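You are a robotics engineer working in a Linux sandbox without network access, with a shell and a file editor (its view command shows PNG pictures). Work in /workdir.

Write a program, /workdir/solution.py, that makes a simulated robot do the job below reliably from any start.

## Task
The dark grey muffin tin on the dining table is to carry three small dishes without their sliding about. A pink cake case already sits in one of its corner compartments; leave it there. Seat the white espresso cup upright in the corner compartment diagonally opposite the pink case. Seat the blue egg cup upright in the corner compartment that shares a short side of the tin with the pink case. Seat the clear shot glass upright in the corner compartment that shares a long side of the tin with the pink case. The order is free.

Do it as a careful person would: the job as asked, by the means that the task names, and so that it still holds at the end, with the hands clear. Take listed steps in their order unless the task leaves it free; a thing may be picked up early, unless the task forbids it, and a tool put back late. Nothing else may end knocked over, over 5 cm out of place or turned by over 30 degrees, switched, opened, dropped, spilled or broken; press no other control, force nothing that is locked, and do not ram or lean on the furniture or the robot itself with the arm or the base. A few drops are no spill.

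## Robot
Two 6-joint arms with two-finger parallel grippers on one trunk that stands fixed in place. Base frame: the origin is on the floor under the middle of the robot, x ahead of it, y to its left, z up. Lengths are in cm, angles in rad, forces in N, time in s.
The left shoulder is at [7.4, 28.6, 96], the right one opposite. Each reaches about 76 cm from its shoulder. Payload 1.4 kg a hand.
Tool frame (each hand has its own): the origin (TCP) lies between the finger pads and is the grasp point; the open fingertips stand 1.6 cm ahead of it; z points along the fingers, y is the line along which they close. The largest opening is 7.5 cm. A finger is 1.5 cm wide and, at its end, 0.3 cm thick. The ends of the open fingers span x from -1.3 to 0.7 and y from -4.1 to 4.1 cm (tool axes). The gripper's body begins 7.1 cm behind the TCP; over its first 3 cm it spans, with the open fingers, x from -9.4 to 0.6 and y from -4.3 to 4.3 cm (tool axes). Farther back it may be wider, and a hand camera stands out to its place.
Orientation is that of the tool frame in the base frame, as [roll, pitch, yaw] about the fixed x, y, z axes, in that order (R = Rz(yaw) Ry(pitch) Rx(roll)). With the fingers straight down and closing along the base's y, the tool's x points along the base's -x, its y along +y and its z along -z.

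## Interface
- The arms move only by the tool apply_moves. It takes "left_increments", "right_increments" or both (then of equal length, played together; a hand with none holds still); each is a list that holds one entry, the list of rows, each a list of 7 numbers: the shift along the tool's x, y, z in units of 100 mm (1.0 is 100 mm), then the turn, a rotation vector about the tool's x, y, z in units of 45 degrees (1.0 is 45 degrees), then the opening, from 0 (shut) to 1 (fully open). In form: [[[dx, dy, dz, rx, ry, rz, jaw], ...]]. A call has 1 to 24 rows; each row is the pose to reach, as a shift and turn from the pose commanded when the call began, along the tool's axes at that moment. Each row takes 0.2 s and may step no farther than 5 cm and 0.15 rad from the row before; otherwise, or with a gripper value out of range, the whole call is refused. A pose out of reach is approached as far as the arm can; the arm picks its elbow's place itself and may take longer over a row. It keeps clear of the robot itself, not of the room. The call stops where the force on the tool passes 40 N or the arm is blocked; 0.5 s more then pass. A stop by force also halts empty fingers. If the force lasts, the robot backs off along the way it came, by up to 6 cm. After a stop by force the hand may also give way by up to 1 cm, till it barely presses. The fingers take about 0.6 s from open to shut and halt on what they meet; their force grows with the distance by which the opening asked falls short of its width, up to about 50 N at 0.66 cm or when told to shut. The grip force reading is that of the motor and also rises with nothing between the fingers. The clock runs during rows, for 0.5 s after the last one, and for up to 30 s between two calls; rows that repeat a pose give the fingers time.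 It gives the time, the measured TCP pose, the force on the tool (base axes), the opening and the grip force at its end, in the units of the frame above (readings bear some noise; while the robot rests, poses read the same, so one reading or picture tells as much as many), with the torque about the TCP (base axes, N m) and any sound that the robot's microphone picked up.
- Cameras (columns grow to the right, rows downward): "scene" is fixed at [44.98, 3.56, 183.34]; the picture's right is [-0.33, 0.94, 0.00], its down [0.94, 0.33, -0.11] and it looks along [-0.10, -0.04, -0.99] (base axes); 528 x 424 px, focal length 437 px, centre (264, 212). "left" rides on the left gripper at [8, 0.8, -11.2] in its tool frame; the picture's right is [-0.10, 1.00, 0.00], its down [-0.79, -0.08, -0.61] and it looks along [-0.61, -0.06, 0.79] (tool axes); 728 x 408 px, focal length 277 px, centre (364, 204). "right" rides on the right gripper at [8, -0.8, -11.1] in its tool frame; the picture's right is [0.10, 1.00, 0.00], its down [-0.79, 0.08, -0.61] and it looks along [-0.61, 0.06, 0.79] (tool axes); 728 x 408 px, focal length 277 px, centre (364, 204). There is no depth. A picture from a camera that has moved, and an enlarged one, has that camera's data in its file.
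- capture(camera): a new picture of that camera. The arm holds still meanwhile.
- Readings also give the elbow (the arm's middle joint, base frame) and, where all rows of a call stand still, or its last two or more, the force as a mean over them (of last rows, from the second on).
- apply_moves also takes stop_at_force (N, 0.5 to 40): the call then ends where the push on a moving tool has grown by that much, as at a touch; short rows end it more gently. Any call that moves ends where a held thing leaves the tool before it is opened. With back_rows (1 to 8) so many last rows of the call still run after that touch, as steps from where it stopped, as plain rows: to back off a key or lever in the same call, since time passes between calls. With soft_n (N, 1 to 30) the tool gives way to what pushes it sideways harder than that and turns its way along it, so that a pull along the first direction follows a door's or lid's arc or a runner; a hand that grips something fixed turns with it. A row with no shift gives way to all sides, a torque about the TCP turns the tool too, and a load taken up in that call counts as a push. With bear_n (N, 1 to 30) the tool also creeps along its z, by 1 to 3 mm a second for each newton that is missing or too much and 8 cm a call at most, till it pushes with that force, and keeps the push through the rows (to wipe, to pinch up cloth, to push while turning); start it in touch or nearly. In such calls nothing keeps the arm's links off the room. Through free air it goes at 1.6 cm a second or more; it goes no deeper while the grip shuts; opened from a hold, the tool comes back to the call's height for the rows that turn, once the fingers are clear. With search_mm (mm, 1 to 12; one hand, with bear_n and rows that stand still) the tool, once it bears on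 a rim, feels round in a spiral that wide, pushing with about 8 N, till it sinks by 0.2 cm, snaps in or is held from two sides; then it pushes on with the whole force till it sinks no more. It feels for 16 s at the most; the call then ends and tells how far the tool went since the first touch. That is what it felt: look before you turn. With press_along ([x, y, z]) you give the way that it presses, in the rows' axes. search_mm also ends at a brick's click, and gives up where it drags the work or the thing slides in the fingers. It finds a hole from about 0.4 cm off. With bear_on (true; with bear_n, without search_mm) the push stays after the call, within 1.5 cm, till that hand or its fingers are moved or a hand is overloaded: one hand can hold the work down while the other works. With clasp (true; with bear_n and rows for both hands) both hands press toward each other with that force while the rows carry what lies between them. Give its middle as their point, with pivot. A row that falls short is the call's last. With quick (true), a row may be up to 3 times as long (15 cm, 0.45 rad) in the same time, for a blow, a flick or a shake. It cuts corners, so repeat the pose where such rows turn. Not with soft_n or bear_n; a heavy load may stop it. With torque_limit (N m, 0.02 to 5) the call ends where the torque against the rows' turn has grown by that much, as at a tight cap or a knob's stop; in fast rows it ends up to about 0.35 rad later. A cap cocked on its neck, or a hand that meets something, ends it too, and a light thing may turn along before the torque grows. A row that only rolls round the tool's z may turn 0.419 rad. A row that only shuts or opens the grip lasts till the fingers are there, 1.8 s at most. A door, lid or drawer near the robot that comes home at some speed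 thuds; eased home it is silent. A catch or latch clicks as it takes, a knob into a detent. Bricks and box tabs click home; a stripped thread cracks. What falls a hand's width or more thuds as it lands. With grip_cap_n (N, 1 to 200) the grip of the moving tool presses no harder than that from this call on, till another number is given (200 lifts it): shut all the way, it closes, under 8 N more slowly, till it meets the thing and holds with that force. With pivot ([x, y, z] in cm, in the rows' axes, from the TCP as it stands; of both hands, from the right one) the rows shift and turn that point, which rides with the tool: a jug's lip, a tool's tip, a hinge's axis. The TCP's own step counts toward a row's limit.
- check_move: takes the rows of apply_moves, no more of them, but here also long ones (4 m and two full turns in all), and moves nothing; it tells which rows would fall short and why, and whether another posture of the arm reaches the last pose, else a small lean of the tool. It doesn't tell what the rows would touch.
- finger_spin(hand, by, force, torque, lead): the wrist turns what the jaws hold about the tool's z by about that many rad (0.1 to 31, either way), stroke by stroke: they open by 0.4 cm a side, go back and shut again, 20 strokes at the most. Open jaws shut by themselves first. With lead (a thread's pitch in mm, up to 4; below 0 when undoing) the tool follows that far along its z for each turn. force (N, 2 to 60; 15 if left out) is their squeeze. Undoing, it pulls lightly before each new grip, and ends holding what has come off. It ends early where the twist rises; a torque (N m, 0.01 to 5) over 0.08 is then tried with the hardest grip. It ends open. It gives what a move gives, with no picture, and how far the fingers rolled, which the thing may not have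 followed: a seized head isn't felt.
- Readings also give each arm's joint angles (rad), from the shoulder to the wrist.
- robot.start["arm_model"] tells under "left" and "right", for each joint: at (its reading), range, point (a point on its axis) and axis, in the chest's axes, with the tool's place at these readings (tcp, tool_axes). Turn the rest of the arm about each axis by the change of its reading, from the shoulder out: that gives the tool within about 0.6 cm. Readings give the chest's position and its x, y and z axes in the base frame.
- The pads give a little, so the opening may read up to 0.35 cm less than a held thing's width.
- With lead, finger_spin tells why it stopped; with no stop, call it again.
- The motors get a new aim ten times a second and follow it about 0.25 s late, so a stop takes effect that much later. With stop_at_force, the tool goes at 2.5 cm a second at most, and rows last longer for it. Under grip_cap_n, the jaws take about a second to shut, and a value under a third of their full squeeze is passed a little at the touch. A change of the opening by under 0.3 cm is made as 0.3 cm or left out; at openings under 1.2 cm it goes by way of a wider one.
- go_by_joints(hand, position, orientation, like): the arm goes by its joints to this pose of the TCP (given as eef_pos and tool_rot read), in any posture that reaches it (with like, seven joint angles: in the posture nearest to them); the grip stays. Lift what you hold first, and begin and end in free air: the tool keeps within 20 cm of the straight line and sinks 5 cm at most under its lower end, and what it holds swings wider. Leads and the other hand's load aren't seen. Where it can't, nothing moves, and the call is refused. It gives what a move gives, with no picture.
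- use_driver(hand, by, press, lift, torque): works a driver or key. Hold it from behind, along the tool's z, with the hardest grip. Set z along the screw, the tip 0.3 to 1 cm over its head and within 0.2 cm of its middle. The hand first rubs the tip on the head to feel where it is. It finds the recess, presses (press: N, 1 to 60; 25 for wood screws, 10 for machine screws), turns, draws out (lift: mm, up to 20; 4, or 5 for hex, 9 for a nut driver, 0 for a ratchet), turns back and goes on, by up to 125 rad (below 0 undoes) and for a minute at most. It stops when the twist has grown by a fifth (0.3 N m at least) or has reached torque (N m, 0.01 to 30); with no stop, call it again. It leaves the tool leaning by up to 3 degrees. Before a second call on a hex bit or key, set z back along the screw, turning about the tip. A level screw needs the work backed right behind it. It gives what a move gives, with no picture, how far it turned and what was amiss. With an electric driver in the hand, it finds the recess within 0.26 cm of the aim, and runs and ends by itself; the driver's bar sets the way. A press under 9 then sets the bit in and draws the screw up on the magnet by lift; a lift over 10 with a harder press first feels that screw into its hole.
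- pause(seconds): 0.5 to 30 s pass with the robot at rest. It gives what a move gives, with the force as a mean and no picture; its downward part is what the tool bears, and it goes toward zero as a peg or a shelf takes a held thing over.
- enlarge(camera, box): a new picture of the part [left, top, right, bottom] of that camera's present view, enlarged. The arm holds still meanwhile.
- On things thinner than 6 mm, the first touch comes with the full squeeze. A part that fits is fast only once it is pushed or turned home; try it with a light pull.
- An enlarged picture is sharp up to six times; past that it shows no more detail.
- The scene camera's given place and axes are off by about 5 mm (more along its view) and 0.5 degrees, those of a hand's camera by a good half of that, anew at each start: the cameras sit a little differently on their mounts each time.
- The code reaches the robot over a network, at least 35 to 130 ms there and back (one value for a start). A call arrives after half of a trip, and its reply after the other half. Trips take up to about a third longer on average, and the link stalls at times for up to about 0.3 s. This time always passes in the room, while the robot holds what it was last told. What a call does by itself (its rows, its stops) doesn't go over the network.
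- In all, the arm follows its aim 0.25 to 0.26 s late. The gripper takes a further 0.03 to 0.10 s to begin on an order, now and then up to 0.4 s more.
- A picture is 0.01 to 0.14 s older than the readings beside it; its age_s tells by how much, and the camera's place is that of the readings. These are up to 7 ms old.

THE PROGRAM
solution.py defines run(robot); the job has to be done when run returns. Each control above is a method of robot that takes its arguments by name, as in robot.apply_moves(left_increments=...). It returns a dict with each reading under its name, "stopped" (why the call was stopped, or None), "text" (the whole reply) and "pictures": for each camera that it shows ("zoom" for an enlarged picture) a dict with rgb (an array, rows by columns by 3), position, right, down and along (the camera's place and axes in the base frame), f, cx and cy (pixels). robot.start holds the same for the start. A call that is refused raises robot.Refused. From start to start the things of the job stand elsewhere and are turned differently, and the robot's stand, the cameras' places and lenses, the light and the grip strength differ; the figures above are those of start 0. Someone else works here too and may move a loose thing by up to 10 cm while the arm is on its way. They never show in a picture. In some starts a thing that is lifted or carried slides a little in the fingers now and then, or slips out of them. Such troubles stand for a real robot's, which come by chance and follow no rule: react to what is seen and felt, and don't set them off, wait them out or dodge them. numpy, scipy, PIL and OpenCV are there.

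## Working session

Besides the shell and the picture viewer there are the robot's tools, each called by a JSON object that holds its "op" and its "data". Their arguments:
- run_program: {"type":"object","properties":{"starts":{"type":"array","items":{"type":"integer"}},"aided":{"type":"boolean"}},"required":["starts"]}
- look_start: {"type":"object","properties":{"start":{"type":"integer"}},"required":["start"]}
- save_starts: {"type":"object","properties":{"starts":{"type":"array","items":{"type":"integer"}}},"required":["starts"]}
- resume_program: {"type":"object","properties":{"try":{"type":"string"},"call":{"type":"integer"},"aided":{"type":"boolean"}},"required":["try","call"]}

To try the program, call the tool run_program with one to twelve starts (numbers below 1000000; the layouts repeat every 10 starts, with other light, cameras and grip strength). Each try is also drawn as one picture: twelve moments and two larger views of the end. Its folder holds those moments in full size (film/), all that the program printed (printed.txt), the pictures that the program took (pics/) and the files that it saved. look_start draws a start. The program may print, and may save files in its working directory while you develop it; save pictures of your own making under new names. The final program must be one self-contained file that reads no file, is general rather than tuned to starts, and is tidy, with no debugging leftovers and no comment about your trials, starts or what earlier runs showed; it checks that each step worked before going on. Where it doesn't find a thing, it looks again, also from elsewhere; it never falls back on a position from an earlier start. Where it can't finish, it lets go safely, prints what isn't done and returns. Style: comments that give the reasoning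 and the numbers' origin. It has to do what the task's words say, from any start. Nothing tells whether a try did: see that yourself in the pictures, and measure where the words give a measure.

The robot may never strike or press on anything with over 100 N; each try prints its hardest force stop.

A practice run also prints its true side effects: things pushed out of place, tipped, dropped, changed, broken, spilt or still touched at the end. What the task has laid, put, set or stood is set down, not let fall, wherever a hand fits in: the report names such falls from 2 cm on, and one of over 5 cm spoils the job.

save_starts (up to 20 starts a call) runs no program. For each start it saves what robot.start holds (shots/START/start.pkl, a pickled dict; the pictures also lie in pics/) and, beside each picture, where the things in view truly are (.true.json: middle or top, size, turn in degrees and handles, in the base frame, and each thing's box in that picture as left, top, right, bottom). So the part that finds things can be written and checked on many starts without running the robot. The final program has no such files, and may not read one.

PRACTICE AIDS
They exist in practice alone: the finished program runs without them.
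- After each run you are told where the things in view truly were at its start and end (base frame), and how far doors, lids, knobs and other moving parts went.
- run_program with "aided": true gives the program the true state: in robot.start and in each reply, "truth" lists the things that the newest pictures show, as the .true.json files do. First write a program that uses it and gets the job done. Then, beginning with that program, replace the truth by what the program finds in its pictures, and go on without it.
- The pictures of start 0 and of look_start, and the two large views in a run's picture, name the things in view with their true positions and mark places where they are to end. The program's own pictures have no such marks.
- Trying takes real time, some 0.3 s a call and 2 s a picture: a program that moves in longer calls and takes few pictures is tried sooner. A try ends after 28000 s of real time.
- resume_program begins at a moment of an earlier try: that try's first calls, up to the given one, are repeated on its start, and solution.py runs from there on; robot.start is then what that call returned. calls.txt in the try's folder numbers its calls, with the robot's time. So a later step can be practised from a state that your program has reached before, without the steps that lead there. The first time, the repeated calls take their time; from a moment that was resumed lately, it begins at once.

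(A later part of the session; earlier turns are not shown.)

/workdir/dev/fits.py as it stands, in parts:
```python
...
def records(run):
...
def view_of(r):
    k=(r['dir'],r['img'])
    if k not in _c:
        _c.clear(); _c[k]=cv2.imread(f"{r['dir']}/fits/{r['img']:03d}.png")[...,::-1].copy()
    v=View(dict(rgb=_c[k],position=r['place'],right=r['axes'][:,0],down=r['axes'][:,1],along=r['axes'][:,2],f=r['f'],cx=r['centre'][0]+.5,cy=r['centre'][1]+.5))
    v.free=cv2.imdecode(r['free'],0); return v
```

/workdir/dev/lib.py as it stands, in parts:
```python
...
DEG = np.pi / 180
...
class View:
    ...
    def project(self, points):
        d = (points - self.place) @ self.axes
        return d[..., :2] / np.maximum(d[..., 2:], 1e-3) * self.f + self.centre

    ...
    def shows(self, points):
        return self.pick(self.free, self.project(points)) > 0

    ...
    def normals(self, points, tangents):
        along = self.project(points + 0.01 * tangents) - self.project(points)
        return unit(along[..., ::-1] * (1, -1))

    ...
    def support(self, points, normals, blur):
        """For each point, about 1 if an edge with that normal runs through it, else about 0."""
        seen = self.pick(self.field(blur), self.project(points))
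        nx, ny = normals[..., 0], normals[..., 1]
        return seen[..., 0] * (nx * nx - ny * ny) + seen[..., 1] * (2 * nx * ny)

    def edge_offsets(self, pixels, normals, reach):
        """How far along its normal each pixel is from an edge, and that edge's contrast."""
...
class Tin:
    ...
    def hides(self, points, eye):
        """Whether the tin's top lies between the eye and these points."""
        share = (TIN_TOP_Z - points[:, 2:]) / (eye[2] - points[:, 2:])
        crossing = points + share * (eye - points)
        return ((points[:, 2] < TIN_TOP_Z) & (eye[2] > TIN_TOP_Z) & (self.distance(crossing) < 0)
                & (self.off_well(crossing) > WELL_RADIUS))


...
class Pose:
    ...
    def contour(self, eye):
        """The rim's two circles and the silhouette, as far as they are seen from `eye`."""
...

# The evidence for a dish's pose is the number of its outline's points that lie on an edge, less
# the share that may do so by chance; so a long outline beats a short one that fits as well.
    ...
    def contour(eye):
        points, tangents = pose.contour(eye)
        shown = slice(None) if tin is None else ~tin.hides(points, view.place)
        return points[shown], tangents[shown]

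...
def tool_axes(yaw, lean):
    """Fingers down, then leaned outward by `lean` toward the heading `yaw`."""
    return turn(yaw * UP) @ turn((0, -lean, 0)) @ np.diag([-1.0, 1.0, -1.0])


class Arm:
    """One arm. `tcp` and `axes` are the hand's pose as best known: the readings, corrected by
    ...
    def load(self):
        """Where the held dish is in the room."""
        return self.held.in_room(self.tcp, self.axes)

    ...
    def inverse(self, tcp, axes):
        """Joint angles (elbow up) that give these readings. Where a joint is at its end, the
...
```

```bash
cd /workdir/dev; cat > t11.py <<'E'
from fits import *
from collections import defaultdict
T=defaultdict(list); best={}
for r in records(sys.argv[1]):
    if r['evidence']<0: continue
    v=view_of(r); p,t=r['found'].contour(v.place)
    m=v.shows(p)
    if r['tin'] is not None: m&=~r['tin'].hides(p,v.place)
    p,t=p[m],t[m]
    if len(p)<12: continue
    n=v.normals(p,t); s=v.support(p,n,1.3); off,c=v.edge_offsets(v.project(p),n,2)
    sc=[(s*c*c/(c*c+h*h)).mean() for h in (0.03,0.05)]
    row=(len(p),*sc,*[(x-ch)*len(p) for x,ch in zip(sc,(.2,.15))])
    k=(r['dir'],r['img'],r['found'].dish.name)
    if k not in best or row[3]>best[k][1][3]: best[k]=((r['kind'],r['found'].dish.name,r['where'],r['label']),row,r)
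for k,row,r in best.values(): T[k].append(row)
for k in sorted(T):
    a=np.array(T[k]); q=np.percentile(a,(0,10,50,100),axis=0)
    print(f'{" ".join(k):40s} n{len(a):4d} cnt',q[:,0].round(),'s3',q[:,1],'s5',q[:,2],'E3',q[:,3].round(),'E5',q[:,4].round())
for k,row,r in best.values():
    if (k[3]=='true')!=(row[4]>18): print(k,r['dir'][-11:],r['img'],r['call'],np.array(row),r['callers'][:3])
E
time python3 t11.py '017_*'
```

```text
hand egg cup table true                  n  56 cnt [100. 108. 117. 128.] s3 [0.62 0.73 0.78 0.88] s5 [0.53 0.65 0.7  0.81] E3 [42. 59. 68. 85.] E5 [38. 55. 65. 84.]
hand egg cup table-lying true            n  13 cnt [69. 76. 81. 88.] s3 [0.59 0.66 0.7  0.74] s5 [0.48 0.55 0.6  0.65] E3 [30. 33. 41. 47.] E5 [25. 29. 36. 44.]
hand egg cup tin true                    n  11 cnt [ 85.  85.  89. 120.] s3 [0.56 0.74 0.79 0.85] s5 [0.49 0.68 0.72 0.8 ] E3 [43. 49. 55. 67.] E5 [41. 48. 54. 66.]
hand espresso cup table true             n  53 cnt [123. 132. 144. 171.] s3 [0.59 0.63 0.68 0.79] s5 [0.5  0.52 0.58 0.7 ] E3 [52. 59. 70. 95.] E5 [47. 53. 64. 89.]
hand espresso cup table-lying true       n   5 cnt [121. 132. 150. 161.] s3 [0.53 0.59 0.74 0.77] s5 [0.45 0.51 0.67 0.72] E3 [49. 57. 77. 88.] E5 [45. 55. 71. 85.]
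hand espresso cup tin true               n  17 cnt [108. 114. 141. 162.] s3 [0.65 0.67 0.74 0.81] s5 [0.59 0.61 0.67 0.74] E3 [55. 59. 74. 88.] E5 [53. 55. 70. 85.]
hand shot glass table true               n  53 cnt [ 92.  96. 106. 115.] s3 [0.56 0.6  0.66 0.73] s5 [0.48 0.53 0.59 0.67] E3 [34. 40. 49. 58.] E5 [31. 37. 47. 57.]
hand shot glass tin false                n   8 cnt [45. 63. 82. 93.] s3 [0.09 0.11 0.14 0.19] s5 [0.04 0.05 0.08 0.12] E3 [-6. -6. -5. -1.] E5 [-7. -7. -5. -3.]
hand shot glass tin true                 n  11 cnt [ 85.  85.  93. 100.] s3 [0.53 0.59 0.68 0.75] s5 [0.46 0.51 0.61 0.68] E3 [31. 35. 44. 49.] E5 [29. 32. 43. 47.]
held egg cup  true                       n  56 cnt [58. 72. 82. 95.] s3 [0.4  0.61 0.76 0.84] s5 [0.35 0.57 0.7  0.8 ] E3 [17. 32. 46. 56.] E5 [17. 32. 45. 54.]
held egg cup lying true                  n   4 cnt [57. 58. 62. 64.] s3 [0.73 0.74 0.76 0.79] s5 [0.65 0.65 0.69 0.73] E3 [31. 32. 35. 37.] E5 [29. 29. 33. 37.]
held espresso cup  true                  n  63 cnt [ 83.  88.  98. 122.] s3 [0.46 0.61 0.76 0.88] s5 [0.41 0.52 0.69 0.84] E3 [22. 40. 54. 70.] E5 [23. 38. 53. 68.]
held espresso cup lying true             n   4 cnt [123. 124. 130. 131.] s3 [0.61 0.63 0.69 0.76] s5 [0.55 0.57 0.61 0.64] E3 [53. 54. 62. 73.] E5 [51. 53. 58. 64.]
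held shot glass  true                    n  74 cnt [66. 75. 81. 94.] s3 [0.52 0.58 0.66 0.86] s5 [0.45 0.5  0.59 0.82] E3 [24. 29. 38. 54.] E5 [22. 28. 37. 56.]
over egg cup table false                 n   1 cnt [121. 121. 121. 121.] s3 [0.07 0.07 0.07 0.07] s5 [0.06 0.06 0.06 0.06] E3 [-16. -16. -16. -16.] E5 [-11. -11. -11. -11.]
over egg cup table near                  n   1 cnt [115. 115. 115. 115.] s3 [0.2 0.2 0.2 0.2] s5 [0.15 0.15 0.15 0.15] E3 [-1. -1. -1. -1.] E5 [-0. -0. -0. -0.]
over egg cup table true                  n  41 cnt [ 88. 109. 120. 127.] s3 [0.8  0.83 0.86 0.9 ] s5 [0.71 0.74 0.78 0.83] E3 [60. 70. 78. 87.] E5 [58. 65. 75. 86.]
over egg cup table-lying near            n   5 cnt [124. 125. 126. 128.] s3 [0.08 0.09 0.23 0.24] s5 [0.07 0.07 0.17 0.19] E3 [-15. -14.   3.   6.] E5 [-10. -10.   2.   5.]
over egg cup table-lying true            n   6 cnt [ 92.  92. 118. 120.] s3 [0.37 0.38 0.79 0.8 ] s5 [0.31 0.32 0.69 0.71] E3 [16. 17. 70. 72.] E5 [15. 16. 65. 67.]
over egg cup tin true                    n   7 cnt [ 87.  87.  99. 106.] s3 [0.81 0.81 0.84 0.92] s5 [0.77 0.78 0.8  0.89] E3 [59. 60. 64. 65.] E5 [61. 62. 66. 67.]
over espresso cup table false            n   6 cnt [ 73.  74.  78. 109.] s3 [0.14 0.17 0.33 0.38] s5 [0.09 0.13 0.29 0.35] E3 [-5. -2. 12. 15.] E5 [-4. -2. 13. 16.]
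over espresso cup table true             n  24 cnt [171. 172. 178. 185.] s3 [0.73 0.75 0.79 0.88] s5 [0.62 0.66 0.69 0.81] E3 [ 92.  99. 106. 124.] E5 [ 83.  92.  96. 119.]
over espresso cup table-lying true       n   4 cnt [74. 74. 74. 74.] s3 [0.79 0.8  0.84 0.84] s5 [0.75 0.77 0.8  0.81] E3 [43. 44. 47. 47.] E5 [45. 46. 48. 49.]
over espresso cup tin false              n  19 cnt [124. 132. 161. 187.] s3 [0.26 0.26 0.29 0.33] s5 [0.17 0.18 0.19 0.22] E3 [ 8.  9. 14. 20.] E5 [ 4.  5.  6. 11.]
over espresso cup tin true               n  24 cnt [144. 145. 156. 171.] s3 [0.76 0.76 0.82 0.89] s5 [0.7  0.7  0.77 0.84] E3 [ 81.  81.  99. 115.] E5 [ 80.  81.  97. 114.]
over shot glass table false              n  33 cnt [ 35.  38.  66. 113.] s3 [0.09 0.12 0.3  0.45] s5 [0.04 0.06 0.24 0.39] E3 [-5. -3.  7. 17.] E5 [-5. -4.  6. 17.]
over shot glass table true               n  58 cnt [ 96.  97. 106. 115.] s3 [0.53 0.58 0.6  0.65] s5 [0.48 0.53 0.56 0.61] E3 [34. 38. 41. 49.] E5 [35. 39. 42. 49.]
over shot glass tin false                n  76 cnt [ 16.  28.  90. 114.] s3 [0.06 0.28 0.43 0.66] s5 [0.03 0.22 0.3  0.58] E3 [-3.  2. 20. 31.] E5 [-2.  3. 13. 24.]
over shot glass tin near                 n   1 cnt [90. 90. 90. 90.] s3 [0.67 0.67 0.67 0.67] s5 [0.59 0.59 0.59 0.59] E3 [42. 42. 42. 42.] E5 [39. 39. 39. 39.]
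over shot glass tin true                 n  15 cnt [ 88.  88.  98. 105.] s3 [0.53 0.55 0.62 0.68] s5 [0.43 0.47 0.54 0.62] E3 [29. 35. 40. 48.] E5 [25. 32. 38. 46.]
('over', 'egg cup', 'table-lying', 'true') 017_start17 44 97 [92.    0.39  0.33 17.65 16.98] ['<genexpr>', 'identify', 'search']
('over', 'egg cup', 'table-lying', 'true') 017_start17 64 155 [92.    0.37  0.31 15.55 15.17] ['<genexpr>', 'identify', 'search']
('over', 'shot glass', 'tin', 'false') 017_start17 106 231 [91.    0.54  0.41 30.51 23.79] ['<genexpr>', 'identify', 'search']
('over', 'shot glass', 'tin', 'false') 017_start17 107 232 [99.    0.5   0.37 29.79 22.27] ['<genexpr>', 'identify', 'search']
('over', 'shot glass', 'tin', 'false') 017_start17 121 284 [89.    0.53  0.41 29.47 22.86] ['confirm', 'survey', 'run']
('over', 'shot glass', 'tin', 'false') 017_start17 133 296 [91.    0.53  0.41 29.83 23.66] ['<genexpr>', 'identify', 'search']
('over', 'shot glass', 'tin', 'false') 017_start17 134 297 [89.    0.5   0.4  27.05 22.29] ['<genexpr>', 'identify', 'search']
('over', 'shot glass', 'tin', 'false') 017_start17 141 321 [91.    0.54  0.42 31.33 24.3 ] ['confirm', 'survey', 'run']
('over', 'shot glass', 'tin', 'false') 017_start17 153 340 [92.    0.53  0.4  30.2  23.25] ['confirm', 'survey', 'run']
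('over', 'shot glass', 'tin', 'false') 017_start17 165 352 [89.    0.53  0.41 29.37 23.07] ['<genexpr>', 'identify', 'search']
('over', 'shot glass', 'tin', 'false') 017_start17 166 353 [92.    0.52  0.4  29.41 22.84] ['<genexpr>', 'identify', 'search']
('over', 'shot glass', 'tin', 'false') 017_start17 190 407 [98.    0.49  0.36 28.06 20.71] ['<genexpr>', 'identify', 'search']
('over', 'shot glass', 'tin', 'false') 017_start17 191 408 [89.    0.5   0.38 26.63 20.1 ] ['<genexpr>', 'identify', 'search']
('held', 'egg cup', '', 'true') 017_start40 44 143 [65.    0.46  0.42 16.79 17.25] ['watch', 'set_down', 'shift']
('held', 'egg cup', '', 'true') 017_start41 112 280 [85.    0.4   0.35 17.16 17.03] ['watch', 'set_down', 'shift']
('over', 'shot glass', 'tin', 'near') 017_start45 32 95 [90.    0.67  0.59 42.21 39.4 ] ['<genexpr>', 'identify', 'search']
('over', 'shot glass', 'tin', 'false') 017_start47 21 57 [95.    0.5   0.37 28.05 20.93] ['<genexpr>', 'identify', 'search']
('over', 'shot glass', 'tin', 'false') 017_start47 24 66 [86.    0.51  0.4  26.83 21.2 ] ['confirm', 'survey', 'run']
('over', 'shot glass', 'tin', 'false') 017_start47 25 67 [92.    0.5   0.38 27.86 20.86] ['<genexpr>', 'identify', 'search']
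real	0m33.368s
user	0m34.666s
sys	0m1.325s
```

```bash
cd /workdir/dev; cat > t12.py <<'E'
from fits import *
class R:
    start=pickle.load(open('/workdir/shots/0/start.pkl','rb'))
a=Arm(R,'right')
for d in (45,52,57,61,65):
    for z in (81,86):
        p=a.base+(d,0,0); p[2]=z
        print(d,z,np.array([a.inverse(p,tool_axes(0.,l*DEG))[2] for l in range(0,61,5)]))
# tilt measured vs true for seated dishes seen by hand
from collections import defaultdict
T=defaultdict(list)
for r in records('017_*'):
    if r['kind']!='held' and r['where']=='tin' and r['label']=='true' and r['evidence']>15:
        T[r['kind'],r['found'].dish.name].append((round(r['found'].tilt/DEG),r['truth'][r['found'].dish.name]['tilt']))
for k in T: print(k,T[k])
E
python3 t12.py
```

```text
45 81 [0.97 1.16 1.33 1.48 1.61 1.74 1.85 1.96 2.07 2.16 2.25 2.33 2.4 ]
45 86 [0.82 1.05 1.22 1.38 1.52 1.65 1.78 1.89 2.   2.1  2.2  2.29 2.37]
52 81 [0.45 0.45 0.54 0.89 1.11 1.29 1.44 1.58 1.7  1.81 1.91 2.   2.07]
52 86 [0.45 0.45 0.45 0.72 0.99 1.19 1.36 1.5  1.64 1.76 1.86 1.96 2.05]
57 81 [ nan 0.45 0.45 0.45 0.45 0.8  1.05 1.23 1.39 1.52 1.63 1.73 1.82]
57 86 [ nan 0.45 0.45 0.45 0.45 0.62 0.93 1.14 1.31 1.46 1.58 1.7  1.79]
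61 81 [ nan  nan 0.45 0.45 0.45 0.45 0.45 0.84 1.06 1.23 1.37 1.49 1.58]
61 86 [ nan  nan 0.45 0.45 0.45 0.45 0.45 0.69 0.97 1.16 1.32 1.45 1.56]
65 81 [ nan  nan  nan  nan 0.45 0.45 0.45 0.45 0.46 0.83 1.04 1.19 1.31]
65 86 [ nan  nan  nan  nan 0.45 0.45 0.45 0.45 0.45 0.72 0.97 1.15 1.28]
('hand', 'espresso cup') [(1, 1), (1, 2), (3, 4), (0, 0), (0, 1), (2, 2), (4, 4), (0, 0), (3, 2), (1, 0), (5, 6), (6, 6), (6, 6), (6, 6), (6, 6), (5, 6), (5, 6), (5, 6), (6, 6), (1, 2)]
('hand', 'egg cup') [(0, 0), (0, 0), (1, 0), (0, 0), (0, 0), (0, 0), (3, 0), (0, 0), (0, 0), (1, 0), (0, 0), (0, 0)]
('over', 'espresso cup') [(1, 1), (1, 1), (1, 2), (1, 2), (2, 2), (4, 4), (4, 4), (0, 0), (0, 0), (3, 4), (3, 4), (5, 6), (0, 0), (0, 0), (0, 0), (0, 0), (0, 0), (0, 0), (3, 2), (3, 2), (3, 2), (1, 1), (1, 1), (6, 6)]
('hand', 'shot glass') [(0, 0), (0, 0), (0, 0), (1, 0), (0, 0), (0, 0), (0, 0), (6, 0), (0, 0), (2, 0), (0, 0), (1, 0), (0, 0)]
('over', 'egg cup') [(0, 0), (2, 0), (0, 0), (1, 0), (1, 0), (3, 0), (3, 0)]
('over', 'shot glass') [(0, 0), (0, 0), (1, 0), (2, 0), (0, 0), (0, 0), (0, 0), (0, 0), (1, 0), (10, 0), (8, 0), (7, 0), (0, 0), (0, 0), (1, 0), (1, 0), (1, 0), (1, 0)]
```

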